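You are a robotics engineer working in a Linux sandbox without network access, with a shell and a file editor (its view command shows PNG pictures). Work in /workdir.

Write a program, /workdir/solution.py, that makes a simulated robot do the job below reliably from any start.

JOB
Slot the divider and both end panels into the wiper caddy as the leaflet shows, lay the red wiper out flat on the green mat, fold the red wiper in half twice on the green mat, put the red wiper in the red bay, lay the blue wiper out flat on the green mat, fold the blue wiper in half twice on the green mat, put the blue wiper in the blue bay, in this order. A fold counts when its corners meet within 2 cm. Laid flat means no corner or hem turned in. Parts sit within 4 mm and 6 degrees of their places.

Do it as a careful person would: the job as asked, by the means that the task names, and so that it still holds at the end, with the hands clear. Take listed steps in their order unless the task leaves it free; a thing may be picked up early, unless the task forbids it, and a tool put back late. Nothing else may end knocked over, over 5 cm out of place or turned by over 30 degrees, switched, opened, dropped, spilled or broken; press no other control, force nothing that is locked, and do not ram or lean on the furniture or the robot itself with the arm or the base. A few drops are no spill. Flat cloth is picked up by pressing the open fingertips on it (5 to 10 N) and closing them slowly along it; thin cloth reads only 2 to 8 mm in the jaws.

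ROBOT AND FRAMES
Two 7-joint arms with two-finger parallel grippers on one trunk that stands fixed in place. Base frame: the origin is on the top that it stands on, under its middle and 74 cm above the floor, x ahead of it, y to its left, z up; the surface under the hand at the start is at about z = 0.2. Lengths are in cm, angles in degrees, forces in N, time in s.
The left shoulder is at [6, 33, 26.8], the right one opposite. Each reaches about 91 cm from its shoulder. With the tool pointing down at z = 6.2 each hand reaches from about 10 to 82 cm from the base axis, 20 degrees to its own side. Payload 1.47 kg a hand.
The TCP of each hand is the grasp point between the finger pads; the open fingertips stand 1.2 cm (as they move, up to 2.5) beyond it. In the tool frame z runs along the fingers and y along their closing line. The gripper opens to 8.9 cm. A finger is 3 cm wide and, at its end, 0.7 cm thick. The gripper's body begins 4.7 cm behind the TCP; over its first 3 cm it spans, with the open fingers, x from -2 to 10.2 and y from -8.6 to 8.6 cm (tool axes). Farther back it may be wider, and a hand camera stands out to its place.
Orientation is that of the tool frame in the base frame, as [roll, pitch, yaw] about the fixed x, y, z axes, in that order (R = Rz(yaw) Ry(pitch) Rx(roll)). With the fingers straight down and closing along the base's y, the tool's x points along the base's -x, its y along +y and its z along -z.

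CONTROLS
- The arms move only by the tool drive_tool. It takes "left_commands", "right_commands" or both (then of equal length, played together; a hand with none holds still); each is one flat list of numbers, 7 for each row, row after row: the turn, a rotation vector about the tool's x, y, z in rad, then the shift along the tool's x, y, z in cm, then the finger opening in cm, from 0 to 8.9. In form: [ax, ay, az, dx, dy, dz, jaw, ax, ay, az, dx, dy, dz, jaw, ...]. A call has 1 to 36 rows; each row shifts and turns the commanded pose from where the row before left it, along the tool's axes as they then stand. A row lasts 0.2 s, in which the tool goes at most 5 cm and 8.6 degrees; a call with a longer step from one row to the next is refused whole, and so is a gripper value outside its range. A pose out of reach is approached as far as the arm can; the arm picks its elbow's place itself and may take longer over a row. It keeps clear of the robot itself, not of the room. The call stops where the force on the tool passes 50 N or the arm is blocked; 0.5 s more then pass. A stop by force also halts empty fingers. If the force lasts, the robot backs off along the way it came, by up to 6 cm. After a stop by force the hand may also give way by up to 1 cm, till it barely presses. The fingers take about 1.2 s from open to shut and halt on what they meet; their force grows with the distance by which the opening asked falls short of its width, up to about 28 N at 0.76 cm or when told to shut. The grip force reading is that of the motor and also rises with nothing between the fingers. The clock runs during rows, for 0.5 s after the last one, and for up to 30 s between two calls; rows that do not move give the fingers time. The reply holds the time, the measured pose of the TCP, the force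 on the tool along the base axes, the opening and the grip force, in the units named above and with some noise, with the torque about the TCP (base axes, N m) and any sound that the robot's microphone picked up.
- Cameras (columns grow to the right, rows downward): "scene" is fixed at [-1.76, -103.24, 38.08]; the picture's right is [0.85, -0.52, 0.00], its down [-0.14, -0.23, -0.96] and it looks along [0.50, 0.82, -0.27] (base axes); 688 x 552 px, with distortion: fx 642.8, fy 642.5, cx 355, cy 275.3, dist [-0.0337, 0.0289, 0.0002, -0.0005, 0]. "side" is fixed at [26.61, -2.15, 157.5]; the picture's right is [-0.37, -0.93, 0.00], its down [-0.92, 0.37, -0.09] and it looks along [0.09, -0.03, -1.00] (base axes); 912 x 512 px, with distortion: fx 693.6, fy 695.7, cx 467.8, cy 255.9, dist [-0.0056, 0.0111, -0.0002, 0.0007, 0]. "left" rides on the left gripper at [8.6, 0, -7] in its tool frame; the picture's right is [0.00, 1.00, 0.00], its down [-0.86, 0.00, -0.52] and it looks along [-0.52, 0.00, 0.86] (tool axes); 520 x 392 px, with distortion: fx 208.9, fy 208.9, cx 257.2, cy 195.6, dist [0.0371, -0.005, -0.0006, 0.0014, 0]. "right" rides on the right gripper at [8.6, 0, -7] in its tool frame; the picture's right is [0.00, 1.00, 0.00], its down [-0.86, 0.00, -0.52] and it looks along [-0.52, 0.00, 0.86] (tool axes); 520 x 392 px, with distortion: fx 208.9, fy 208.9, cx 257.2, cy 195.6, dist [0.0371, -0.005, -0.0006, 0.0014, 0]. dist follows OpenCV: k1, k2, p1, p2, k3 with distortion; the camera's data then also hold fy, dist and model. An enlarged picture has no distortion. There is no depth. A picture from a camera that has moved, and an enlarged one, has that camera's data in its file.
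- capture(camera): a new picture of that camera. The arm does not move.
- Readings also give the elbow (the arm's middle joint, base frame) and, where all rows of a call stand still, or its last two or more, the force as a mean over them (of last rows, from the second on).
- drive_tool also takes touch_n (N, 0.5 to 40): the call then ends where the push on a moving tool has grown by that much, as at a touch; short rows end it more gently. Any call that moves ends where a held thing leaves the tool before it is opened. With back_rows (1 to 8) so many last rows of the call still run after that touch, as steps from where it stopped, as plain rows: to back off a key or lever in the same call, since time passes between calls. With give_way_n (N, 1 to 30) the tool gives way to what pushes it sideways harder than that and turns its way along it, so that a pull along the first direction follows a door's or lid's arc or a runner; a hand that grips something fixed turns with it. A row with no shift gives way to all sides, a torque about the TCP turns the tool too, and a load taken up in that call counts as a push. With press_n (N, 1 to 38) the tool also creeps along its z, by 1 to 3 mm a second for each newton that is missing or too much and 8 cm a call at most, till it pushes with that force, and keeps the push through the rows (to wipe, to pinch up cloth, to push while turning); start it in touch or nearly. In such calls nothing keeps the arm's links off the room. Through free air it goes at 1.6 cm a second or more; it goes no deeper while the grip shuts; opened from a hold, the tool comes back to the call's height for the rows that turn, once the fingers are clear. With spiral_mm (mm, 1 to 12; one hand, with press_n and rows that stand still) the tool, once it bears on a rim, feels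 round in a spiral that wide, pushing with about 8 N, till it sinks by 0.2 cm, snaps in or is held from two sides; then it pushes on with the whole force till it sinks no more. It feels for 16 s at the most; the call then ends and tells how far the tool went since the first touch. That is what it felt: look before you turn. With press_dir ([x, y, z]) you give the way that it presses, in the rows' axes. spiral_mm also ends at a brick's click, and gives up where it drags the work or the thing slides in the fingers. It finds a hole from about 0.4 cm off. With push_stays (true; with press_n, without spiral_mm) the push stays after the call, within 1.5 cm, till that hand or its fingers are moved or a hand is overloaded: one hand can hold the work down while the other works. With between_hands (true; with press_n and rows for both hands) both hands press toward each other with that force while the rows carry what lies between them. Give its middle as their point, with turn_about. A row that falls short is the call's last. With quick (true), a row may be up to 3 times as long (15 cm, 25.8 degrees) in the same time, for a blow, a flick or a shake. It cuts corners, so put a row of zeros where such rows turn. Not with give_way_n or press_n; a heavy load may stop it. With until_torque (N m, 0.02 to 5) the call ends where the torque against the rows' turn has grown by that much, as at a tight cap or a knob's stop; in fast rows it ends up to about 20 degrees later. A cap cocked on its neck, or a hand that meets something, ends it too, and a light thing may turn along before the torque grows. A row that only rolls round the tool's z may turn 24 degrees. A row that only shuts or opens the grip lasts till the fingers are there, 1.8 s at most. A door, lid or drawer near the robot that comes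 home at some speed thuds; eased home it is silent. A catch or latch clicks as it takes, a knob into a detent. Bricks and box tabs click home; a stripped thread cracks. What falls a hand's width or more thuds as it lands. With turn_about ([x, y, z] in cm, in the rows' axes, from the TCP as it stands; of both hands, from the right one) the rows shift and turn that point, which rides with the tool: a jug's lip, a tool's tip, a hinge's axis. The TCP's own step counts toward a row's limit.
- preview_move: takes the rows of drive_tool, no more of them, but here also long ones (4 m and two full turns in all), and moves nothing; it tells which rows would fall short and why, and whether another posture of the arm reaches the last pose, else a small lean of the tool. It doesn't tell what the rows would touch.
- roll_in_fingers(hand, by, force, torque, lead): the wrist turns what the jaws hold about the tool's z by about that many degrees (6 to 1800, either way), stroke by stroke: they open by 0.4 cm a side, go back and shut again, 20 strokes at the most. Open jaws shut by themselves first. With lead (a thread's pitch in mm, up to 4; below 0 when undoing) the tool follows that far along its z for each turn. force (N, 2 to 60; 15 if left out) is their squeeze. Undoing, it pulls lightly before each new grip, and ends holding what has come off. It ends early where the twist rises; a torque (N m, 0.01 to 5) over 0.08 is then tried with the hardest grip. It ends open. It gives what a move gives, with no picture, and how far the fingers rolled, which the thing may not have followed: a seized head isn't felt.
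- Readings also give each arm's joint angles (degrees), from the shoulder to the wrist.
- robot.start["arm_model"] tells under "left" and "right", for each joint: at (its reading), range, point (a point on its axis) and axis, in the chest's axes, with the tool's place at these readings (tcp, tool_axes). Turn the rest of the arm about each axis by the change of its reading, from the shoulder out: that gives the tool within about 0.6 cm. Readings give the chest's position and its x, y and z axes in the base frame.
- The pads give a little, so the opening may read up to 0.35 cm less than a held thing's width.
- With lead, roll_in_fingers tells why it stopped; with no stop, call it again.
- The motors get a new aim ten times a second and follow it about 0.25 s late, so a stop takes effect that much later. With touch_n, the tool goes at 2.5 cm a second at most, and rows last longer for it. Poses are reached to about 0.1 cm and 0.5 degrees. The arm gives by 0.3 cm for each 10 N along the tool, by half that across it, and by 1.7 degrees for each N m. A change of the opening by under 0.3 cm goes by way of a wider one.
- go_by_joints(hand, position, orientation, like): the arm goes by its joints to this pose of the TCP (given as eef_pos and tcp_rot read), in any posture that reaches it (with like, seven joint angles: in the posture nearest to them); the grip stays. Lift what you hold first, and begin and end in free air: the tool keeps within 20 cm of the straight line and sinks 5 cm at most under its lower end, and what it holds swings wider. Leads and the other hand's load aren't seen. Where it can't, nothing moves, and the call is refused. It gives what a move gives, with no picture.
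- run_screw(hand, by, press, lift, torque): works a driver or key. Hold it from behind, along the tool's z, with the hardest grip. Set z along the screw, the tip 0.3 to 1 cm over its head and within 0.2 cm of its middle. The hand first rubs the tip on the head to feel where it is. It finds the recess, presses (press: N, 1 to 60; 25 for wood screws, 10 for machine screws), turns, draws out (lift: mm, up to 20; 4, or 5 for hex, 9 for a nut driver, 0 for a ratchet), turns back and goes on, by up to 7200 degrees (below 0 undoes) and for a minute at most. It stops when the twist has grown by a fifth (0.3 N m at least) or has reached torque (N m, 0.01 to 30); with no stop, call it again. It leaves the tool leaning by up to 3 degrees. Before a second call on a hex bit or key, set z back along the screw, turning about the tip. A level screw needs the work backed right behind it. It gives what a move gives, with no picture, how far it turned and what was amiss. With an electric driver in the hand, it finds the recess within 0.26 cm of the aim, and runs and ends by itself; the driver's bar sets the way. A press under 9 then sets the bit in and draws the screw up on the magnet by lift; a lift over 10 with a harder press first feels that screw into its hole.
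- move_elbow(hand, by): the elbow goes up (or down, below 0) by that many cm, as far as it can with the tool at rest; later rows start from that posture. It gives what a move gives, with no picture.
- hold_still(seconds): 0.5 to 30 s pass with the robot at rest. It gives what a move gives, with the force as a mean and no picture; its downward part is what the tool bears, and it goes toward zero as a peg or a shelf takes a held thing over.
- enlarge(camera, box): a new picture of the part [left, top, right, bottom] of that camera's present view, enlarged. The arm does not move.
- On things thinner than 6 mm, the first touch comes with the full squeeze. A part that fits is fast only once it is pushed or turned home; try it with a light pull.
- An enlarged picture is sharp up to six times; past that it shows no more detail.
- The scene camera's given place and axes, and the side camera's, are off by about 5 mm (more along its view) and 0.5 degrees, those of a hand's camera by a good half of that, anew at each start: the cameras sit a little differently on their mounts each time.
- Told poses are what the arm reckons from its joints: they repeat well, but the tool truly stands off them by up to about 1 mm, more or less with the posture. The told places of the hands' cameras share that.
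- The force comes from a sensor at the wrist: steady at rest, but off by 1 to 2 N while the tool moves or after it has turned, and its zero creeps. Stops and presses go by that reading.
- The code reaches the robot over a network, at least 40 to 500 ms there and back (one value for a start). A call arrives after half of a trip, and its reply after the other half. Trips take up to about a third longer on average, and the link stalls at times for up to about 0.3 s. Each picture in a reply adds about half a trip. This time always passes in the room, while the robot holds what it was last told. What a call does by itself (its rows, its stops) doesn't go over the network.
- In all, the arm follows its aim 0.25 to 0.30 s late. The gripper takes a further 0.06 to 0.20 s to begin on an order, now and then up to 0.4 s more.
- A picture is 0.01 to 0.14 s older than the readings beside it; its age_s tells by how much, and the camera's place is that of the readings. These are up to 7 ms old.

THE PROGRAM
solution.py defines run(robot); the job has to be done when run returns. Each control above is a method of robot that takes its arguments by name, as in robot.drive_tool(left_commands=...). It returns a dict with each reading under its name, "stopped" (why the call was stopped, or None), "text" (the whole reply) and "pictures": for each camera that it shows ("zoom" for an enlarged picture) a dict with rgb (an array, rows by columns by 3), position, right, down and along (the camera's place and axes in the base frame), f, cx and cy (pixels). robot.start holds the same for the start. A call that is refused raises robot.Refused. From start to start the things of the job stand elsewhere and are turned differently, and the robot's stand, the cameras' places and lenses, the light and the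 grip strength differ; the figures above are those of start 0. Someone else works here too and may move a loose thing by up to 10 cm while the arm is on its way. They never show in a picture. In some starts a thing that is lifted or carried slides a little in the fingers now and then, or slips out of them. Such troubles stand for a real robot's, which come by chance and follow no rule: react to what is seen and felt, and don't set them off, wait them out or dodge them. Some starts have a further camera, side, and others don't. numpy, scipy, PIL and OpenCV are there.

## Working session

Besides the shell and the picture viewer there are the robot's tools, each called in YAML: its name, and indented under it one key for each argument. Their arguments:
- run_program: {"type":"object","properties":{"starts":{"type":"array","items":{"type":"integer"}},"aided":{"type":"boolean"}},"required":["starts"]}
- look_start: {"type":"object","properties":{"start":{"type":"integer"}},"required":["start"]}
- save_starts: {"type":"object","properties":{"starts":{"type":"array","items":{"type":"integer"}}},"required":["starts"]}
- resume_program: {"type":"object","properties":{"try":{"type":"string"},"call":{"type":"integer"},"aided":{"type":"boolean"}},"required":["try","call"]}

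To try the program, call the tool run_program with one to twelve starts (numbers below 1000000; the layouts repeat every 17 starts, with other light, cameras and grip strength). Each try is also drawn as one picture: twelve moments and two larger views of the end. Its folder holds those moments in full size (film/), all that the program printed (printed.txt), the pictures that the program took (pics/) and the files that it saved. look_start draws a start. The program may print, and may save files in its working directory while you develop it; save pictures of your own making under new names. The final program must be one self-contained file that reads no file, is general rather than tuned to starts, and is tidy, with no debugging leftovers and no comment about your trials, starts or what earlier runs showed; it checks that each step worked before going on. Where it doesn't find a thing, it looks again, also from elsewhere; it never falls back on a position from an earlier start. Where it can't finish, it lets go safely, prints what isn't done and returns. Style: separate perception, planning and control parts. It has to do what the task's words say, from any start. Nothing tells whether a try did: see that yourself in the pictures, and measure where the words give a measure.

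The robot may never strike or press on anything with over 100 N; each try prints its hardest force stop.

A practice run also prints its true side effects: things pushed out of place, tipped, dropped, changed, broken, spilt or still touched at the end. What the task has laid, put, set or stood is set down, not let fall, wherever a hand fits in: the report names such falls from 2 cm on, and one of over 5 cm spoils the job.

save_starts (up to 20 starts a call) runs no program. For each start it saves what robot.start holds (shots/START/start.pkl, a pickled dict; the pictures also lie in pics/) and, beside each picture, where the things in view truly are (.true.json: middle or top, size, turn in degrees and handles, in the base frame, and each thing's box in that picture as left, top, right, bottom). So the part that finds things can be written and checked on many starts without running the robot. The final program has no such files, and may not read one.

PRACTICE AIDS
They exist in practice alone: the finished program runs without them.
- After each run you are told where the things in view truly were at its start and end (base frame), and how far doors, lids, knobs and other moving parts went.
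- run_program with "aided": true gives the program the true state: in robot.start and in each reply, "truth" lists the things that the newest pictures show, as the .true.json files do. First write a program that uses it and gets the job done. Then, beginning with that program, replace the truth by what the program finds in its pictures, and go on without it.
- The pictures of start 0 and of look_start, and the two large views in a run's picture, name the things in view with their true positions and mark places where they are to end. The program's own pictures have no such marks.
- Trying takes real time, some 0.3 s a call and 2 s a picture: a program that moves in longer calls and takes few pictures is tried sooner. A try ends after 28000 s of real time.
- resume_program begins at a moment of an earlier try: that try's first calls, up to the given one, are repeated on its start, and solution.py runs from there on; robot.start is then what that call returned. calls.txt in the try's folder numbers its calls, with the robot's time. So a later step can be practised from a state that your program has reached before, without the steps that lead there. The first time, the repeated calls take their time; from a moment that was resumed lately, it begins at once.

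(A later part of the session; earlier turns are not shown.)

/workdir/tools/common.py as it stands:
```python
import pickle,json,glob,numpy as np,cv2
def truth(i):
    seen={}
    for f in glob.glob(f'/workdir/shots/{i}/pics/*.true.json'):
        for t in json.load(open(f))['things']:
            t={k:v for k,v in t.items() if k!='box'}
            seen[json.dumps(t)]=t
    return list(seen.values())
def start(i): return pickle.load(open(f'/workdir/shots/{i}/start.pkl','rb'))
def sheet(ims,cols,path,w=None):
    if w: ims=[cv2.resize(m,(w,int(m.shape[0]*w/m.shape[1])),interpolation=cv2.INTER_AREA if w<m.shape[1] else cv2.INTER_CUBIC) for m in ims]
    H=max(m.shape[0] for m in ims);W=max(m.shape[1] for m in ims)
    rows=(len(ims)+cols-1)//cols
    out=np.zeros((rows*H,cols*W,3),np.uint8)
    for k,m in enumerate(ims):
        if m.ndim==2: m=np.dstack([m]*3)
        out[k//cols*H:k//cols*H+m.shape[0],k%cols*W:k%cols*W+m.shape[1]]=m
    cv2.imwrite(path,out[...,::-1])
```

```bash
cd /workdir; cat src/g_job.py
```

```text
# ---------------------------------------------------------------- the job: survey and assembly

class Job:
    def __init__(self, robot):
        self.rig, self.table = Rig(robot), Table()
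        self.loose = []

    def retry(self, step, *arguments, tries=3):
        for attempt in range(tries):
            try:
                return step(*arguments)
            except Trouble as trouble:
                self.let_go()
                if attempt == tries - 1:
                    raise trouble

    def let_go(self):
        """Set down whatever the hands hold, open them and lift them clear."""
        rig = self.rig
        shut = [hand for hand in HANDS if rig.at[hand][6] < 2.0]
        holding = [hand for hand in shut if rig.opening(hand) > 0.08]
        steps = []
        if holding and self.table.mat:
            spot, _ = self.table.spot()
            middle = np.mean([rig.at[hand][:2] for hand in holding], 0)
            if max(rig.at[hand][2] for hand in holding) > 7:
                steps.append(lambda: rig.shift(holding, z=32.0, speed=2.5))
                steps.append(lambda: rig.shift(holding, spot.origin - middle, speed=2.5))
            steps.append(lambda: rig.shift(holding, z=3.4, speed=0.5, touch_n=6.0))
        steps.append(lambda: shut and rig.shift(shut, jaw=3.5, rows=4))
        steps += [lambda hand=hand: rig.at[hand][2] < TRAVEL_HEIGHT and rig.shift([hand], z=TRAVEL_HEIGHT) for hand in HANDS]
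        for step in steps:
            try:
                step()
            except Trouble:
                continue

    def survey(self):
        """Find the caddy, and by its labels the true place of each hand's camera."""
        rig, table, views = self.rig, self.table, []
        rig.travel({hand: viewpoint(hand, np.array([34.0, 30.0 * SIDE[hand]]), 44, 20 * SIDE[hand])
                    for hand in HANDS}, height=30.0)
        sightings = itertools.chain(
            (rig.view(hand, None) for hand in rig.eyes),
            (rig.look(table, (36.0, y), 44, box=None) for y in (-45.0, -15.0, 15.0, 45.0)))
        table.caddy = next(filter(None, map(find_caddy, sightings)), None)
        if table.caddy is None:
            raise Trouble("the caddy was not found")
        for hand in rig.eyes:
            stations = ((90, 27), (180, 36), (270, 27)) if hand == rig.eyes[0] else ((90, 32),)
            for turn, height in stations:
                try:
                    views.append(rig.look(table, table.caddy.origin, height, [table.caddy.angle + SIDE[hand] * turn], [hand]))
                except Trouble:
                    continue
                if len(views) == 1:
                    table.caddy = find_caddy(views[0]) or table.caddy
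        table.caddy, errors = fit_caddy(views, table.caddy, hands=sorted({view.hand for view in views}))
        rig.errors.update(errors)

    def look_over_mat(self, shift=0.0):
        """Measure the mat and find the panels that stand about."""
        rig, table = self.rig, self.table
        views = [rig.look(table, table.caddy.out([-9.0 + shift, 27.0 + 5 * k]), 40,
                          [table.caddy.angle + turn, table.caddy.angle + turn + 180], box=None)
                 for k, turn in enumerate((270, 0))]
        table.mat = find_mat(views, table.caddy)
        self.loose = find_panels(views, table.beside_caddy)

    def choose_panel(self, kind, slot):
        """A standing panel of a kind; for the far slot the farther one of two."""
        for shift in (0.0, -8.0, 6.0, -14.0, None):
            fitting = [p for p in self.loose if p.kind == kind and p.score > 0.42]
            if fitting:
                return max(fitting[:2 if slot > 0 else 1], key=lambda p: p.frame.origin[0])
            if shift is not None:
                with contextlib.suppress(Trouble):
                    self.look_over_mat(shift)
        raise Trouble(f"no standing {kind} was found")

    def inspect(self, hand, panel, yaw):
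        """Look down on a panel; gives it as it stands now."""
        view = self.rig.look(self.table, panel.frame.origin - 2.5 * along(yaw), panel.top + 19.0,
                             [yaw, yaw + 180, yaw + 90, yaw - 90], [hand])
        return measure_panel(view, panel)

    def is_seated(self, kind, slot):
        """Look into the caddy, take up where it stands now, and tell whether the panel sits in its slot."""
        rig, table = self.rig, self.table
        view = rig.look(table, table.caddy.out([0.5 * slot, 0.0]), 33.0, [table.caddy.angle + 90, table.caddy.angle + 270])
        caddy = follow_caddy(view, table.caddy, "red" if slot < 0 else "blue")
        table.caddy, _ = fit_caddy([view], caddy)
        goal = seated(table, kind, slot)
        found = measure_panel(view, goal)
        return (found.score > 0.3 and norm(found.frame.origin - goal.frame.origin) < 0.6
                and abs(wrap(found.frame.angle - goal.frame.angle, 180)) < 3)

    def plan_transfer(self, panel, goal, others, ends):
        """The hand, its hold on the panel, its pose at the pick and its way to the goal."""
        rig = self.rig
        for (hand, take, put, pitch, offset), end in itertools.product(transfers(self.table, panel, goal, others), ends):
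            pick, place = panel_grip(hand, panel, take, pitch, offset), panel_grip(hand, goal, put, pitch, offset)
            way = way_into_slot(place, goal, end) if end else [place]
            rig.make_room(hand, [pick, place])
            if rig.can({hand: route(hand, rig.at[hand], pick) + route(hand, pick, way[0], place[2] + CARRY_OVER) + way[1:]}):
                return hand, (take, pitch, offset), pick, way
        return None

    def pick_up(self, panel, hand, hold, pick, way):
        """Look at the panel once more and take it; gives the pose of the pick."""
        panel = self.inspect(hand, panel, pick[3])
        if panel.score < 0.42:
            raise Trouble(f"the {panel.kind} has been moved")
        pick = panel_grip(hand, panel, *hold)
        self.rig.make_room(hand, [pick, way[0]])
        self.rig.take_panel(hand, pick)
        return pick

    def clear_round(self, panel, others):
        """Stand the nearest of the other panels elsewhere."""
        for other in sorted(others, key=panel.distance):
            rest = [p for p in [panel, *others] if p is not other]
            plan = panel.distance(other) < 10 and self.plan_transfer(other, set_aside(self.table, other, rest), rest, (0,))
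            if plan:
                self.pick_up(other, *plan)
                self.rig.stand_panel(plan[0], plan[3][0])
                return
        raise Trouble(f"the {panel.kind} is out of reach")

    def insert(self, kind, slot, ends):
        rig, panel = self.rig, self.choose_panel(kind, slot)
        others, self.loose = [p for p in self.loose if p is not panel and p.score > 0.42], []
        plan = self.plan_transfer(panel, seated(self.table, kind, slot), others, ends)
        if plan is None:
            self.clear_round(panel, others)
            return
        hand, way, pick = plan[0], plan[3], self.pick_up(panel, *plan)
        if not rig.slot_panel(hand, way):
            rig.stand_panel(hand, pick)
            raise Trouble(f"the {kind} does not go into its slot")
        rig.release_panel(hand)
        self.loose = others

    def fit_panel(self, kind, slot):
        for ends in ((1, -1), (-1, 1)) * 3:
            try:
                self.insert(kind, slot, ends)
            except Trouble:
                self.let_go()
            if self.retry(self.is_seated, kind, slot):
                return
        raise Trouble(f"a {kind} is not in its slot")

    def assemble(self):
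        for kind, slot in SLOTS:
            self.fit_panel(kind, slot)

    # ------------------------------------------------------------ the job: laying a wiper flat

    def see_wiper(self, colour):
        """The wiper's outline from above, looked for round the mat if it is not where it was."""
        rig, table = self.rig, self.table
        spot, _ = table.spot()
        beside = [table.mat.frame.out([x, 14.0]) for x in (12.0, 26.0)]
        places = [table.sighted[colour]] if colour in table.sighted else []
        for place in places + beside + [spot.origin, table.mat.frame.out([15.0, 30.0])]:
            outline = None
            for height in (40, 40, 48):
                try:
                    view = rig.look(table, place, height, spot.angle + np.arange(0, 360, 90), box=None)
                except Trouble:
                    break
                outline = find_wiper(view, colour, table.beside_caddy)
                if outline is None:
                    break
                if outline.whole and norm(outline.middle - place) < 8:
                    outline = find_wiper(rig.view(view.hand, view.box_round(outline)), colour, table.beside_caddy) or outline
                    break
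                place = outline.middle
            if outline is not None:
                table.sighted[colour] = outline.middle
                return outline
        raise Trouble(f"the {colour} wiper was not found")

    def workable(self, grips, paths):
        """Whether both hands get to their grips and along their paths."""
        rig, table = self.rig, self.table
        poses = [(hand, p) for hand in HANDS for p in [grips[hand], *paths[hand]]]
        if not all(table.roomy(p) and twist(hand, p) < 174 for hand, p in poses):
            return False
        return rig.can({hand: route(hand, rig.at[hand], moved(grips[hand], dz=6.0)) + [grips[hand]] + paths[hand]
                        for hand in HANDS})

    def draw_out(self, colour, tips):
        """Hang the wiper from one tip and lay it out along the mat; gives the way to the end that trailed."""
        rig, table = self.rig, self.table
        for pinch in map(tip_pinch, tips):
            options = []
            for hand, flip, direction in itertools.product(HANDS, (90, -90), (1, -1)):
                yaw = wound(hand, pinch.place, heading(pinch.outward) + flip)
                grip = pose(pinch.place, TIP_ON_CLOTH, yaw, pinch.width)
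                way = kite_way(table, hand, grip, pinch.outward, direction)
                if strain(hand, grip) == 0 and all(table.roomy(p) and twist(hand, p) < 160 for p in [grip, *way]):
                    cost = (abs(way[-1][3] - yaw) + abs(yaw - rig.at[hand][3]) + 3 * norm(way[3][4:6])
                            + 10 * norm(way[-1][4:6]) + 2 * norm(pinch.place - SHOULDER[hand]))
                    options.append((cost, hand, grip, way, direction * along(table.mat.frame.angle + 90)))
            for _, hand, grip, way, ahead in sorted(options, key=lambda option: option[0]):
                rig.make_room(hand, way)
                if rig.can({hand: route(hand, rig.at[hand], grip) + way}):
                    rig.pinch({hand: grip}, {hand: pinch.outward})
                    table.sighted[colour], table.trail = (way[4][:2] + way[-1][:2]) / 2, None
                    rig.move({hand: way[:4]}, speed=3.5)
                    rig.move({hand: way[4:]}, speed=2.2)
                    rig.release_cloth([hand])
                    table.trail = -ahead
                    return
        raise Trouble("no tip of the wiper is in reach")

    def plan_spread(self, first, second, is_hem):
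        """The hold on two tips, the way to lay the wiper from them and its frame; None if the arms can't."""
        spot, room = self.table.spot(WIPER if is_hem else 1.4 * WIPER)
        options = abreast(pair_pinches(first, second, is_hem), spot.angle)
        for style, (hold, direction) in itertools.product(range(4), options):
            hold.spread = 0.0
            grips = hold.grips()
            if any(norm(p[4:6]) > 1 for p in grips.values()):
                continue
            way = laying_ways(room, direction if is_hem else 1, is_hem)[style]
            lifting = hold.lifting(spot, way[0][0], way[0][2])
            hold.spread = max(0.0, (24.0 if is_hem else 32.0) - hold.gap()) / 2
            laying = hold.paths(spot, way)
            if self.workable(grips, {hand: lifting[hand] + laying[hand] for hand in HANDS}):
                return hold, way, spot
        return None

    def hang(self, hold, frame, x, lean=0.0):
        """Let the pinched wiper hang free and taut between the hands."""
        most, hold.spread = hold.spread + 2.0, 0.0
        paths = hold.lifting(frame, x, lean)
        self.rig.move({hand: path[:1] for hand, path in paths.items()}, speed=2.0)
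        self.rig.move({hand: path[1:] for hand, path in paths.items()}, speed=2.5, turn=5.0)
        hold.spread = self.rig.tauten(most)

    def spread(self, colour, hold, way, spot):
        rig, table = self.rig, self.table
        rig.pinch(replace(hold, spread=0.0).grips(), hold.outward(hold.frame))
        table.sighted[colour], table.trail = spot.origin, None
        self.hang(hold, spot, way[0][0], way[0][2])
        rig.move(hold.paths(spot, way[1:]), speed=1.8)
        rig.release_cloth(HANDS)
        table.trail = np.sign(way[0][0]) * along(spot.angle)

    def slide_sheet(self, colour, sheet, by):
        """Draw an open wiper along by the corners of its leading hem, which also rolls out the trailing one."""
        spot, _ = self.table.spot()
        leading = {"left": 2, "right": 1} if by > 0 else {"left": 3, "right": 0}
        starts = {}
        for hand, corner in ((hand, sheet.corners[k]) for hand, k in leading.items()):
            yaw = spot.angle + SIDE[hand] * (20 if by > 0 else 180)
            starts[hand] = fingertips_at(hand, corner.point + 2.9 * corner.inward, TIP_ON_CLOTH, yaw, 0.4)
        aside = np.clip(-spot.into(sheet.frame.origin)[1], -abs(by) / 4, abs(by) / 4)
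        for part in (1.0, 0.7):
            way = part * np.array([by, aside]) @ spot.axes
            ends = {hand: eased(hand, moved(p, way)) for hand, p in starts.items()}
            if self.workable(starts, {hand: [ends[hand]] for hand in HANDS}):
                self.rig.stroke(starts, ends)
                self.table.sighted[colour] = sheet.frame.origin + way
                return
        raise Trouble("the hem of the wiper is out of reach")

    def slide_for(self, sheet):
        """How far to slide a wiper that lies open and square, to centre it or to roll out a hem; 0 if that is no use."""
        (spot, room), trail = self.table.spot(), self.table.trail
        if not sheet.open or abs(sheet.frame.angle - spot.angle) > 12:
            return 0.0
        x = spot.into([corner.point for corner in sheet.corners])[:, 0]
        if sheet.flat:
            by = 0.3 - x.mean()
        elif trail is not None and sheet.size[1] > WIPER - 1.5:
            by = np.sign(trail[0]) * np.clip(2 * norm(sheet.shortfall).max() + 2.0, 3.0, 6.5)
        else:
            return 0.0
        by = np.clip(by, -room - 3.5 - x.min(), room - 0.4 - x.max())
        return by if abs(by) > 0.9 else 0.0

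    def hang_and_lay(self, colour, outline, setbacks):
        """Lay the wiper anew from two tips, or else from one; after a setback from other tips than before."""
        for _, *pair in tip_pairs(outline, self.table.trail)[setbacks:setbacks + 4]:
            plan = self.plan_spread(*pair)
            if plan:
                self.spread(colour, *plan)
                return
        self.draw_out(colour, likely_corners(outline, self.table.trail, setbacks))

    def flatten(self, colour, rounds=24):
        """Work on the wiper till it lies flat on the mat; gives it as it lies."""
        table, slides, setbacks = self.table, 0, 0
        table.trail = None
        for _ in range(rounds):
            by = 0.0
            try:
                outline = self.see_wiper(colour)
                sheet = read_sheet(outline)
                if sheet.flat and table.on_mat(outline) and abs(sheet.frame.angle - table.mat.frame.angle) < 12:
                    return sheet
                by = self.slide_for(sheet) if slides < 2 + sheet.flat else 0.0
                slides = slides + 1 if by else 0
                if by:
                    self.slide_sheet(colour, sheet, by)
                else:
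                    self.hang_and_lay(colour, outline, setbacks)
                setbacks = 0
            except Trouble:
                self.let_go()
                slides, setbacks = (3, 0) if by else (slides, setbacks + 1)
        raise Trouble(f"the {colour} wiper does not come to lie flat")

    # ------------------------------------------------------------ the job: folding and stowing

    def landed_end(self, colour, hold, frame, width):
        """The frame of the hanging wiper's lower end, which lies on the mat near the given frame."""
        rig, corners = self.rig, {}
        rig.shift(HANDS)
        for hand in HANDS:
            side = np.sign(hold.offset(hand))
            view = rig.view(hand if hand in rig.eyes else OTHER[hand], None)
            outline = find_wiper(view, colour, lambda xy: norm(xy - frame.out([8.0, 0.0])) < 30)
            if outline is None:
                raise Trouble("the wiper is not in sight")
            corners[side] = outline.farthest(along(frame.angle + 180 - 45 * side), frame.out([0, side * width / 2]), 8.0)
        if abs(norm(corners[1].point - corners[-1].point) - width) > 2.5:
            raise Trouble("the lower end of the wiper did not land straight")
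        landed = edge_frame(corners[1], corners[-1])
        return Frame(landed.origin, frame.angle + wrap(landed.angle - frame.angle))

    def fold(self, colour, options, width, short, skew=0.0):
        """Hang the wiper from one end, lay the lower half down and double the upper half back on it."""
        rig = self.rig
        for hold, frame in options:
            paths = hold.lifting(frame, 0.0), hold.paths(frame, FOLD_OUT + ((9.0, 3.4),))
            if self.workable(hold.grips(), {hand: paths[0][hand] + paths[1][hand] for hand in HANDS}):
                break
        else:
            raise Trouble("the hands do not reach the end of the wiper")
        self.take_end(hold)
        self.table.sighted[colour] = frame.out([12.0, 0.0])
        self.hang(hold, frame, 0.0)
        rig.move(hold.paths(frame, FOLD_OUT), speed=1.5)
        end = self.landed_end(colour, hold, Frame(frame.out([6.0, 0.0]), frame.angle), width)
        pinch, end.origin = hold.pinches["left"], end.out([0.0, skew])
        rig.move(hold.paths(end, [(pinch.held - 0.3 + short + x, z) for x, z in FOLD_BACK]), speed=1.5)
        rig.smooth_out(hold.outward(end), pinch.width - 0.2)
        self.table.sighted[colour] = end.out([WIPER / 4, 0.0])
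        return end

    def take_end(self, hold):
        self.rig.pinch(hold.grips(), hold.outward(hold.frame))

    def fold_once(self, colour, sheet):
        spot, room = self.table.spot()
        options = [(hold, Frame(spot.out([shift - room, 0.0]), spot.angle))
                   for shift in (-2.5, -0.5, 1.5, 3.5) for hold in hem_holds(sheet.corners[3], sheet.corners[0])]
        return self.fold(colour, options, WIPER, STRIP, SKEW)

    def fold_again(self, colour, outline):
        table = self.table
        mat, (low, high) = table.mat.frame, table.free_span()
        corners = outline.box(outline.turn())
        x, middle = mat.into(outline.middle)[0], mat.into([35.0, 0.0])[1]
        options = []
        for side, first, second in ((1, corners[2], corners[3]), (-1, corners[0], corners[1])):
            y = np.clip(middle + 12 * side, *((low + 28.0, high + 2.0) if side > 0 else (low + 1.0, high - 24.0)))
            frame = Frame(mat.out([x, y]), mat.angle - 90 * side)
            options += [(hold, frame) for hold in end_holds(first, second)]
        return self.fold(colour, options, norm(corners[2].point - corners[3].point), 0.0)

    def stow(self, colour, outline, outward):
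        """Take the folded wiper by its spine and lay it into its bay."""
        rig, table = self.rig, self.table
        corners = outline.box(outline.turn())
        first, second = max(zip(corners, corners[1:] + corners[:1]), key=lambda side: (side[0].point + side[1].point) @ outward)
        spine = edge_frame(first, second)
        outward = -along(spine.angle)
        for hand, grip, way, ahead in stowing_ways(table, colour, spine.origin, outward):
            rig.make_room(hand, way)
            if rig.can({hand: route(hand, rig.at[hand], grip) + way}):
                rig.sweep_up(hand, grip, outward)
                rig.move({hand: way[:2]}, speed=2.0)
                rig.move({hand: way[2:3]}, speed=2.0, turn=5.0)
                rig.move({hand: way[3:]}, speed=1.2)
                rig.shift([hand], 1.2 * ahead, jaw=3.0, rows=5)
                rig.shift([hand], z=TRAVEL_HEIGHT + 3)
                return
        raise Trouble(f"the {colour} bay is out of reach")
```

```bash
cd /workdir; cat src/d_cloth.py src/z_dev.py exp/f3.py
```

```text
# ---------------------------------------------------------------- perception: wipers

STEP = 0.25


@dataclass
class Corner:
    """A tip of an outline. Its arms point away from it, forward and backward along the outline."""
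    index: int
    point: np.ndarray
    forward: np.ndarray
    backward: np.ndarray
    roughness: float

    @property
    def angle(self):
        return float((heading(self.backward) - heading(self.forward)) % 360)

    @property
    def inward(self):
        return along(heading(self.forward) + self.angle / 2)

    @property
    def doubt(self):
        """Near 0 for a square, crisp tip such as a corner of the cloth itself."""
        return abs(self.angle - 88) / 25 + self.roughness / 0.25


class Outline:
    """A wiper's silhouette on the table, counter-clockwise in even steps."""

    def __init__(self, points, whole=True):
        if cv2.contourArea(np.float32(points), oriented=True) < 0:
            points = points[::-1]
        points = ndimage.gaussian_filter1d(points, 0.8, axis=0, mode="wrap")
        closed = np.concatenate([points, points[:1]])
        way = np.concatenate([[0], np.cumsum(norm(np.diff(closed, axis=0)))])
        stations = np.arange(0, way[-1], STEP)
        self.points = np.stack([np.interp(stations, way, closed[:, k]) for k in (0, 1)], -1)
        self.whole, self.area = whole, area_of(points)
        self.middle = (points.min(0) + points.max(0)) / 2

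    def stretch(self, start, end):
        return self.points[np.arange(start, end + 1) % len(self.points)]

    def between(self, a, b):
        return self.stretch(a.index, a.index + (b.index - a.index) % len(self.points))

    def corner(self, index, arm=3.0):
        n, tip = int(arm / STEP), self.points[index]
        arms = self.stretch(index + 2, index + n), self.stretch(index - n, index - 2)
        lines = [fit_line(points) for points in arms]
        lines = [(p, d * np.sign((p - tip) @ d)) for p, d in lines]
        roughness = max(np.abs((points - p) @ across(d)).max() for points, (p, d) in zip(arms, lines))
        point = crossing(*lines) if abs(lines[0][1] @ across(lines[1][1])) > 0.2 else tip
        blunt = norm(point - tip)
        return Corner(index, point if blunt < 0.5 else tip, lines[0][1], lines[1][1],
                      roughness + max(0.0, min(blunt, 1.5) - 0.25))

    def corners(self, widest=140):
        """The convex tips."""
        turn = sum(wrap(heading(np.roll(self.points, -n, 0) - self.points)
                        - heading(self.points - np.roll(self.points, n, 0))) for n in (3, 7)) / 2
        peaks = (turn == ndimage.maximum_filter1d(turn, 13, mode="wrap")) & (turn > 30)
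        return [c for c in map(self.corner, np.flatnonzero(peaks)) if c.angle < widest]

    def farthest(self, direction, near=None, within=6.0):
        """The corner that stands out most in a direction, if need be among the points near a place."""
        reach = self.points @ direction
        if near is not None:
            reach = np.where(norm(self.points - near) < within, reach, -np.inf)
            if not np.isfinite(reach.max()):
                raise Trouble("the wiper is not where it was laid")
        return self.corner(int(reach.argmax()))

    def box(self, angle):
        """The four corners of a roughly oblong outline, counter-clockwise from the near right one."""
        return [self.farthest(along(angle + turn)) for turn in (225, 315, 45, 135)]

    def turn(self):
        return float(wrap(cv2.minAreaRect(np.float32(self.points))[2], 90))


def find_wiper(view, colour, allowed, z=0.45):
    """The largest patch of the colour whose middle is at an allowed place, or None."""
    mask = cv2.morphologyEx(np.uint8(view.tint(colour) > TINT_LEAST[colour]), cv2.MORPH_CLOSE, np.ones((3, 3)))
    found = [view.ground(blob, z) for blob in blobs(cv2.morphologyEx(mask, cv2.MORPH_OPEN, np.ones((2, 2))), 150)]
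    found = [points for points in found if area_of(points) > 25 and allowed(np.median(points, 0))]
    if not found:
        return None
    points = max(found, key=area_of)
    return Outline(points, bool(view.shows(lift(points, z), margin=3).all()))


@dataclass
class Sheet:
    """An outline read as a wiper lying open."""
    corners: list
    frame: Frame
    shortfall: np.ndarray
    cover: float
    dent: float

    @property
    def size(self):
        """Its mean length along x and along y."""
        points = self.frame.into([c.point for c in self.corners])
        return np.abs(points).mean(0) * 2

    @property
    def open(self):
        """It lies spread, though a hem may be rolled or rucked."""
        return self.cover > 0.84 and self.dent < 2.0 and norm(self.shortfall).max() < 2.8

    @property
    def flat(self):
        return (self.cover > 0.955 and self.dent < 0.9 and norm(self.shortfall).max() < 0.9
                and all(abs(c.angle - 90) < 22 and c.roughness < 0.45 for c in self.corners))


def read_sheet(outline):
    corners = outline.box(outline.turn())
    points = np.array([c.point for c in corners])
    square = np.array([[-1, -1], [1, -1], [1, 1], [-1, 1]]) * WIPER / 2
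    offsets = points - points.mean(0)
    frame = Frame(points.mean(0), float(np.mean(wrap(heading(offsets) - heading(square)))))
    dent = max(np.abs((outline.between(a, b) - a.point) @ across(unit(b.point - a.point))).max()
               for a, b in zip(corners, corners[1:] + corners[:1]))
    return Sheet(corners, frame, frame.out(square) - points, outline.area / WIPER ** 2, float(dent))


def likely_corners(outline, trail, skip):
    """The tips, those first that are most likely corners of the cloth; what trailed in a lay is one."""
    def doubt(tip):
        offset = tip.point - outline.middle
        return tip.doubt - norm(offset) / 6 - (0 if trail is None else offset @ trail)

    tips = sorted(outline.corners(), key=doubt) or [outline.farthest(np.array([1.0, 0.0]))]
    skip %= len(tips)
    return tips[skip:] + tips[:skip]


def tip_pairs(outline, trail):
    """Pairs of tips to hang the wiper from next, as (doubt, first, second, whether a hem joins them), best first.

    The tip that trailed in the last lay is a corner of the cloth. Its best partner lies far along the same hem.
    """
    tips, found = outline.corners(), []
    if len(tips) < 2 or (trail is None and outline.area < 0.42 * WIPER ** 2):
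        return []
    trail = np.zeros(2) if trail is None else trail
    tail = max(tips, key=lambda tip: tip.point @ trail)
    for a, b in itertools.permutations(tips, 2):
        length, edge = norm(b.point - a.point), outline.between(a, b)
        if 13 < length < WIPER + 2 and len(edge) * STEP < 1.5 * length:
            bulge = ((edge - a.point) @ -across(unit(b.point - a.point))).max()
            behind = sorted((tail.point - tip.point) @ trail for tip in (a, b))
            found.append((bulge / 1.5 + abs(WIPER - 0.5 - length) / 7 + (min(a.doubt, 3) + min(b.doubt, 3)) / 2.5
                          + max(0.0, behind[0] - 1.5) / 2 + behind[1] / 20, a, b, True))
    head = max(tips, key=lambda tip: norm(tip.point - tail.point))
    if trail.any() and norm(head.point - tail.point) > 25:
        found.append((4.5, tail, head, False))
    return sorted((pair for pair in found if pair[0] < (5.5 if trail.any() else 2.5)), key=lambda pair: pair[0])


# ---- development harness
import builtins, pickle, time, traceback
np.set_printoptions(precision=2, suppress=True, linewidth=200)
_log = open('log.txt', 'w'); DATA = []; STATE = {}; CALLS = []
def log(*a): builtins.print('%6.1f' % STATE['job'].rig.reply['t'] if 'job' in STATE else '', *a, file=_log, flush=True)
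def r1(v): return np.round(np.asarray(v, float), 1).tolist()
def r2(v): return np.round(np.asarray(v, float), 2).tolist()
def true(name):
    T = STATE.get('truth') or []
    return [t for t in (T['things'] if isinstance(T, dict) else T) if t['name'] == name]
def tc(colour):
    t = true(colour + ' wiper')
    return np.array(t[0]['own_corners']) if t else None
def tcs(colour):
    t = true(colour + ' wiper')
    if not t: return 'unseen'
    C = np.array(t[0]['own_corners']); D = norm(C[:, None] - C)
    return f"TRUE {r1(C)} open {t[0]['lies_open']} top {t[0]['top_z']} sides {r1([D[i, (i + 1) % 4] for i in range(4)])} max {D.max():.1f}"
class Spy:
    def __init__(s, robot): s.r = robot; s.start = robot.start; s.Refused = robot.Refused; s.n = 0
    def __getattr__(s, k):
        def f(**kw):
            r = getattr(s.r, k)(**kw)
            if k in ('capture', 'enlarge'):
                STATE['truth'] = r.get('truth'); p = next(iter(r['pictures'].values())); s.n += 1
                rig = STATE['job'].rig
                DATA.append(dict(n=s.n, hand=kw['camera'], tag=STATE.get('tag'), t=rig.reply['t'], at={h: rig.at[h].copy() for h in HANDS}, err=rig.errors.get(kw['camera']), truth=r.get('truth'),
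                                 pic={**p, 'rgb': cv2.imencode('.jpg', p['rgb'][..., ::-1], [1, 95, cv2.IMWRITE_JPEG_SAMPLING_FACTOR, cv2.IMWRITE_JPEG_SAMPLING_FACTOR_444])[1]}))
            elif k == 'preview_move':
                if 'fall short' in r['text']: log('      preview:', r['text'][:120].replace('\n', ' '))
            else:
                if k == 'drive_tool': CALLS.append((STATE.get('tag'), {a: b for a, b in kw.items() if 'commands' not in a}, {a: b for a, b in r.items() if a not in ('pictures', 'truth', 'text')}))
                x = [l for l in r['text'].split('\n') if not l.startswith(('t:', 'left_', 'right_', 'chest', 'left joints', 'right joints', 'truth', 'head pan', 'stops so far')) and 'changed by as much' not in l]
                if x: log('      !', ' | '.join(x)[:220])
            return r
        return f
def traced(cls, name, after=None):
    f = getattr(cls, name)
    def g(self, *a, **k):
        old = STATE.get('tag'); STATE['tag'] = name if cls is Job else old
        if cls is Job and not after: log('>', name, *[x for x in a if isinstance(x, (str, int, float))])
        try: r = f(self, *a, **k)
        except Trouble as e: log('  TROUBLE in', name, e); raise
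        finally: STATE['tag'] = old
        if after: log(' ', name, after(self, a, r))
        return r
    setattr(cls, name, g)
def _see(self, a, o):
    s = read_sheet(o); C = tc(a[0]); d = lambda c: r1(norm(C[:, :2] - c.point).min()) if C is not None else '?'
    DATA[-1]['outline'] = o.points; DATA[-1]['colour'] = a[0]; DATA[-1]['trail'] = self.table.trail
    return (f"#{DATA[-1]['n']} {DATA[-1]['hand'][0]} cover {s.cover:.3f} dent {s.dent:.1f} size {r1(s.size)} short {r1(norm(s.shortfall).max())} open {s.open} flat {s.flat} mat {self.table.on_mat(o)} whole {o.whole}\n         {tcs(a[0])}")
def _ins(self, a, p):
    T = true('caddy ' + p.kind)
    if not T: return f'{p.score:.2f}'
    k = min(T, key=lambda t: norm(np.array(t['centre'][:2]) - p.frame.origin))
    return f"#{DATA[-1]['n']} {a[0]} {p.score:.2f} err {r2(Frame(np.array(k['centre'][:2]), k['yaw']).into(p.frame.origin))} {wrap(p.frame.angle - k['yaw'], 180):.1f} yaw {a[2]:.0f}"
traced(Job, 'survey', lambda s, a, r: f"{r2(s.table.caddy.origin)} {s.table.caddy.angle:.2f} {({h: r2(e) for h, e in s.rig.errors.items()})}")
traced(Job, 'look_over_mat', lambda s, a, r: f"{r1(s.table.mat.frame.origin)} {s.table.mat.frame.angle:.1f} room {s.table.spot()[1]:.1f} spot {r1(s.table.spot()[0].origin)} {[(p.kind, r2(p.score), r1(p.frame.origin)) for p in s.loose]}")
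traced(Job, 'see_wiper', _see); traced(Job, 'inspect', _ins)
traced(Job, 'plan_transfer', lambda s, a, r: r and f"{r[0]} {r[1]} pick {r1(r[2][:4])} place {r1(r[3][-1][:4])}")
_mp = measure_panel
def measure_panel(view, panel):
    r = STATE['mp'] = _mp(view, panel); return r
def _seated(s, a, r):
    g = seated(s.table, *a); m = STATE['mp']; T = true('caddy ' + a[0]); C = true('wiper caddy')
    k = min(T, key=lambda t: norm(np.array(t['centre'][:2]) - g.frame.origin)) if T else None
    return f"#{DATA[-1]['n']} {r} score {m.score:.2f} off {r2(m.frame.origin - g.frame.origin)} {m.frame.angle - g.frame.angle:.1f} caddy {r2(s.table.caddy.origin)} {s.table.caddy.angle:.1f} TRUE {C and (C[0]['centre'], C[0]['yaw'])} {k and (k['centre'], k['yaw'], k['tilt'])}"
traced(Job, 'is_seated', _seated)
traced(Rig, 'slot_panel', lambda s, a, r: f"{r} {r2(s.at[a[0]][2] - a[1][-1][2] - 1)}")
traced(Job, 'landed_end', lambda s, a, r: f"#{DATA[-1]['n']} {r1(r.origin)} {r.angle:.1f} {tcs(a[0])}")
def _dist(c):
    C = tc(STATE['colour']); return r1(norm(C[:, :2] - c.point).min()) if C is not None else '?'
traced(Job, 'plan_spread', lambda s, a, r: f"{r1(a[0].point)} {r1(a[1].point)} off {_dist(a[0])} {_dist(a[1])} ang {a[0].angle:.0f} {a[1].angle:.0f} " + (f"hem {a[2]} turn {r[0].frame.angle:.0f} lean {r[1][0][2]} land {r[1][0][0]:.1f} end {r[1][-1][0]:.1f} w {[p.width for p in r[0].pinches.values()]} yaws {r1(list(r[0].yaws.values()))}" if r else 'NONE'))
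for _n in ('insert', 'clear_round', 'draw_out', 'spread', 'slide_sheet', 'flatten', 'fold_once', 'fold_again', 'stow', 'let_go'): traced(Job, _n)
def _pinched(s, a, r):
    out = ' '.join(f"{h[0]} {'MISS' if h in r else 'ok'} {s.opening(h):.2f} w {STATE['w'][h]:.1f} lop {STATE['lop'].get(h)};" for h in a[0])
    return f"level {LEVEL} press {PRESS} rows {SHUT_ROWS} :: {out}"
traced(Rig, 'empty_handed', _pinched)
_lop, _td = Rig.lopsided, Rig.touch_down
def lopsided(s, h, free):
    r = _lop(s, h, free); STATE['lop'].setdefault(h, []).append((round(float(r @ along(s.at[h][3] + 90)), 2), round(float((s.wrench(h) - free)[0, 2]), 1), round(float(s.at[h][2]), 2))); return r
def touch_down(s, grips, *a, **k):
    STATE['lop'] = {}; STATE['w'] = {h: p[6] for h, p in grips.items()}; return _td(s, grips, *a, **k)
Rig.lopsided, Rig.touch_down = lopsided, touch_down
traced(Rig, 'tauten', lambda s, a, r: f"{r:.1f} gap {norm(s.at['left'][:2] - s.at['right'][:2]):.1f}")
_wk = Job.workable
def _workable(s, grips, paths):
    r = _wk(s, grips, paths)
    if not r and STATE.get('verbose', 1): log('      unworkable', [(h[0], k, 'L' * int(not s.table.roomy(p, caddy=False)) + 'R' * int(not s.table.roomy(p)) + 'T' * int(twist(h, p) >= 174), r1(p[:4])) for h in HANDS for k, p in enumerate([grips[h], *paths[h]]) if not s.table.roomy(p) or twist(h, p) >= 174][:2])
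    return r
Job.workable = _workable
def peek(label, at=None, half=14):
    job = STATE['job']; rig = job.rig; v = View(rig.robot.start['pictures']['scene']); old = STATE.get('tag'); STATE['tag'] = label
    at = np.mean([rig.at[h][:3] for h in HANDS], 0) - [0, 0, 3] if at is None else np.array(at, float)
    u, w = v.project(at); r = half * v.focal[0] / norm(at - v.eye); u = np.clip(u, r, 687 - r); w = np.clip(w, .8 * r, 551 - .8 * r)
    rig.robot.enlarge(camera='scene', box=[int(u - r), int(w - .8 * r), int(u + r), int(w + .8 * r)]); STATE['tag'] = old
    log('   peek', label, f"#{DATA[-1]['n']}", tcs(STATE['colour']))
def handpeek(label, h):
    old = STATE.get('tag'); STATE['tag'] = label; STATE['job'].rig.view(h, [150, 140, 370, 306]); STATE['tag'] = old
    log('   peek', label, f"#{DATA[-1]['n']}", tcs(STATE['colour']))
STARTS = {1257.18: 0, 1232.08: 1, 1211.96: 2, 1226.53: 3, 1345.01: 4, 1314.85: 5, 1108.65: 6, 1046.91: 7, 1377.31: 8, 929.67: 9, 1156.95: 10, 1314.57: 11, 1606.28: 12, 1325.99: 13, 1399.92: 14, 1312.35: 15, 1419.73: 16, 1679.01: 17, 1322.64: 18, 1720.66: 19, 1134.21: 20, 1384.76: 21, 1345.09: 22, 1609.22: 23, 1734.38: 24, 1341.41: 25, 1318.41: 26, 1402.23: 27, 1306.52: 28, 1126.08: 29, 1153.59: 30, 1371.22: 31, 1175.08: 32, 1373.84: 33}
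def start_number(job):
    P = job.rig.robot.start['pictures']; return STARTS.get(round(P['scene']['f'] + P['scene']['position'][0] * 7 + P['left']['f'] * 3, 2), 0)
T0 = time.time()
def run(robot):
    job = STATE['job'] = Job(Spy(robot)); t0 = time.time()
    try: experiment(job)
    except Exception: log(traceback.format_exc())
    log('end; real', round(time.time() - t0))
    pickle.dump(DATA, open('data.pkl', 'wb')); pickle.dump(CALLS, open('calls.pkl', 'wb'))
import random
def staged(rig, hold, near, steps):
    """steps: (near (outer, inner, roll), far (outer, inner, roll), rows, force)"""
    def poses(n, f, down):
        out = {}
        for h in HANDS:
            a, b, roll = n if h == near else f
            out[h] = hold.pose(h, hold.frame, (a + b) / 2, TIP_ON_CLOTH, -roll, b - a)
            if down: out[h][2] = rig.at[h][2]
        return out
    rig.touch_down(poses(*steps[0][:2], False), steps[0][3])
    for n, f, rows, force in steps[1:]:
        if n[0] == n[1]: handpeek('before_shut', near)
        rig.move(poses(n, f, True), rows=rows, press_n=force)
    if rig.empty_handed(HANDS): raise Trouble('missed')
    handpeek('shut', near)
_take = Job.take_end
def take_end(self, hold):
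    rig = self.rig
    if STATE['fold'] == 1: return _take(self, hold)
    near = min(HANDS, key=lambda h: hold.pinches[h].place[0]); d = END_PINCH[1]; F = (.8, 4.8, 0); S = (4.8, 4.8, 0); v = STATE['v']
    steps = {'V1': [((-.7, 4.8, -4), F, 0, 5), ((.9, 6.4, -4), F, 5, 5), ((.9, 6.4, 1.5), F, 4, 7), ((3.0, 5.6, 1.5), (2.8, 4.8, 0), 9, 7), ((4.8, 4.8, 2), S, 10, 7)],
             'V2': [((.6, 4.8, 0), F, 0, 7), ((2.8, 4.8, 0), (2.8, 4.8, 0), 9, 7), ((4.8, 4.8, 0), S, 9, 7)],
             'V3': [((-.6, 4.8, 5), F, 0, 7), ((2.4, 4.8, 6), (2.8, 4.8, 0), 12, 7), ((4.8, 4.8, 6), S, 10, 7)],
             'V4': [((.8, 4.8, 2.5), F, 0, 7), ((2.8, 4.8, 3), (2.8, 4.8, 0), 9, 7), ((4.8, 4.8, 3), S, 9, 7)]}[v]
    staged(rig, hold, near, [((n[0] - d, n[1] - d, n[2]), (f[0] - d, f[1] - d, f[2]), r, F) for n, f, r, F in steps])
Job.take_end = take_end
_hang = Job.hang
def hang(self, hold, *a):
    _hang(self, hold, *a)
    if STATE.get('fold') == 2: peek('hang', np.mean([self.rig.at[h][:3] for h in HANDS], 0) - [0, 0, 13], 20)
Job.hang = hang
_mv = Rig.move
def _move(s, paths, *a, **k):
    r = _mv(s, paths, *a, **k)
    if STATE.get('tag') == 'stow' and k.get('speed') in (2.0, 1.2):
        h = next(iter(paths)); handpeek('stow_h', h)
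        if k.get('speed') == 2.0 and 'turn' not in k: peek('stow_s', s.at[h][:3] - [0, 0, 8], 11)
    if STATE.get('tag') == 'insert' and k.get('touch_n') == 7.0: log('   descent', r2(s.at[next(iter(paths))][2] - next(iter(paths.values()))[2] - 1), r1(s.wrench(next(iter(paths)))))
    return r
Rig.move = _move
_pinch = Rig.pinch
def pinch(s, *a):
    global LEVEL, PRESS, SHUT_ROWS
    LEVEL, PRESS, SHUT_ROWS = RND.random() < .6, RND.choice([7.0, 9.5]), RND.choice([1, 9])
    return _pinch(s, *a)
Rig.pinch = pinch
def experiment(job):
    global RND, BACK_STEP, STRIP, STRIP_LEAN, SKEW, BAY_WAY, STRIP_INSET, DESCENT
    n = [0, 1, 2, 3, 4, 5, 6, 7, 9, 12, 14, 16].index(start_number(job)); RND = random.Random(n)
    DESCENT = {'give_way_n': 2.0} if n % 2 else {}
    log('DESCENT', DESCENT)
    job.survey(); job.assemble(); job.look_over_mat()
    for k, colour in enumerate(('red', 'blue')):
        if time.time() - T0 > 1500: return
        STATE['colour'] = colour; STATE['fold'] = 0
        BACK_STEP = [0.0, 1.5, 2.5][(n + k) % 3]
        v = STATE['v'] = ['V1', 'V2', 'V3', 'V4'][(n + 2 * k) % 4]
        STRIP, STRIP_LEAN, SKEW, STRIP_INSET = (1.2, 19.0, 0.0, 1.7) if v == 'V2' else (0.0, 14.0, -1.3 * (v == 'V4'), 2.3)
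        if (n // 4 + k) % 2: BAY_WAY = ((-7.0, 23.0), (-7.0, 16.0), (-5.0, 13.0), (2.0, 8.0), (4.6, 6.0), (4.0, 4.9))
        else: BAY_WAY = ((-13.0, 23.0), (-12.0, 16.0), (-4.0, 12.0), (2.0, 9.0), (4.6, 6.5), (4.0, 4.9))
        log('VARIANT', colour, BACK_STEP, v, BAY_WAY[0])
        try: sheet = job.flatten(colour, 12)
        except Trouble:
            sheet = read_sheet(job.see_wiper(colour))
            if not sheet.open: return
        STATE['fold'] = 1; job.fold_once(colour, sheet); o = job.see_wiper(colour); peek('fold1', lift(o.middle, 0))
        STATE['fold'] = 2; end = job.fold_again(colour, o); o = job.see_wiper(colour); peek('fold2', lift(o.middle, 0), 10)
        job.stow(colour, o, along(end.angle))
        STATE['tag'] = 'bay'; job.rig.look(job.table, job.table.caddy.out([BAY_AT[colour], 0]), 28); log('FINAL', colour, tcs(colour))
```

```bash
cd /workdir; for s in 0 1 7 9; do timeout 250 python tools/mock.py $s 2>&1 | tail -15 | cut -c1-220; echo ----; done
```

```text
 700.6   tauten 1.9 gap 14.7
 700.6    peek hang #74 unseen
 708.0   landed_end #76 [31.8, 6.0] -90.4 unseen
 723.4   see_wiper #78 r cover 0.253 dent 0.1 size [13.8, 13.8] short 9.7 open False flat False mat True whole True
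         unseen
 723.4    peek fold2 #79 unseen
 723.4 > stow blue
 733.0   empty_handed level True press 9.5 rows 1 :: r ok 0.22 w 5.2 lop [(0.0, 0.0, 2.94)];
 735.6    peek stow_h #80 unseen
 735.6    peek stow_s #81 unseen
 739.8    peek stow_h #82 unseen
 745.0    peek stow_h #83 unseen
 749.8 FINAL blue unseen
 749.8 end; real 4

----
  File "/workdir/solution.py", line 1816, in run
    try: experiment(job)
         ~~~~~~~~~~^^^^^
  File "/workdir/solution.py", line 1872, in experiment
    job.survey(); job.assemble(); job.look_over_mat()
                  ~~~~~~~~~~~~^^
  File "/workdir/solution.py", line 1469, in assemble
    self.fit_panel(kind, slot)
    ~~~~~~~~~~~~~~^^^^^^^^^^^^
  File "/workdir/solution.py", line 1465, in fit_panel
    raise Trouble(f"a {kind} is not in its slot")
sol.Trouble: a end panel is not in its slot

 389.4 end; real 21

----
 718.4   tauten 1.9 gap 15.4
 718.4    peek hang #75 unseen
 725.8   landed_end #77 [26.8, -0.6] -90.7 unseen
 741.2   see_wiper #79 r cover 0.253 dent 0.1 size [13.8, 13.8] short 9.7 open False flat False mat True whole True
         unseen
 741.2    peek fold2 #80 unseen
 741.2 > stow blue
 750.8   empty_handed level True press 7.0 rows 9 :: r ok 0.22 w 5.2 lop [(0.0, 0.0, 2.94)];
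 753.4    peek stow_h #81 unseen
 753.4    peek stow_s #82 unseen
 757.4    peek stow_h #83 unseen
 763.2    peek stow_h #84 unseen
 768.0 FINAL blue unseen
 768.0 end; real 5

----
  File "/workdir/solution.py", line 1816, in run
    try: experiment(job)
         ~~~~~~~~~~^^^^^
  File "/workdir/solution.py", line 1872, in experiment
    job.survey(); job.assemble(); job.look_over_mat()
                  ~~~~~~~~~~~~^^
  File "/workdir/solution.py", line 1469, in assemble
    self.fit_panel(kind, slot)
    ~~~~~~~~~~~~~~^^^^^^^^^^^^
  File "/workdir/solution.py", line 1465, in fit_panel
    raise Trouble(f"a {kind} is not in its slot")
sol.Trouble: a end panel is not in its slot

 337.6 end; real 18

----
```

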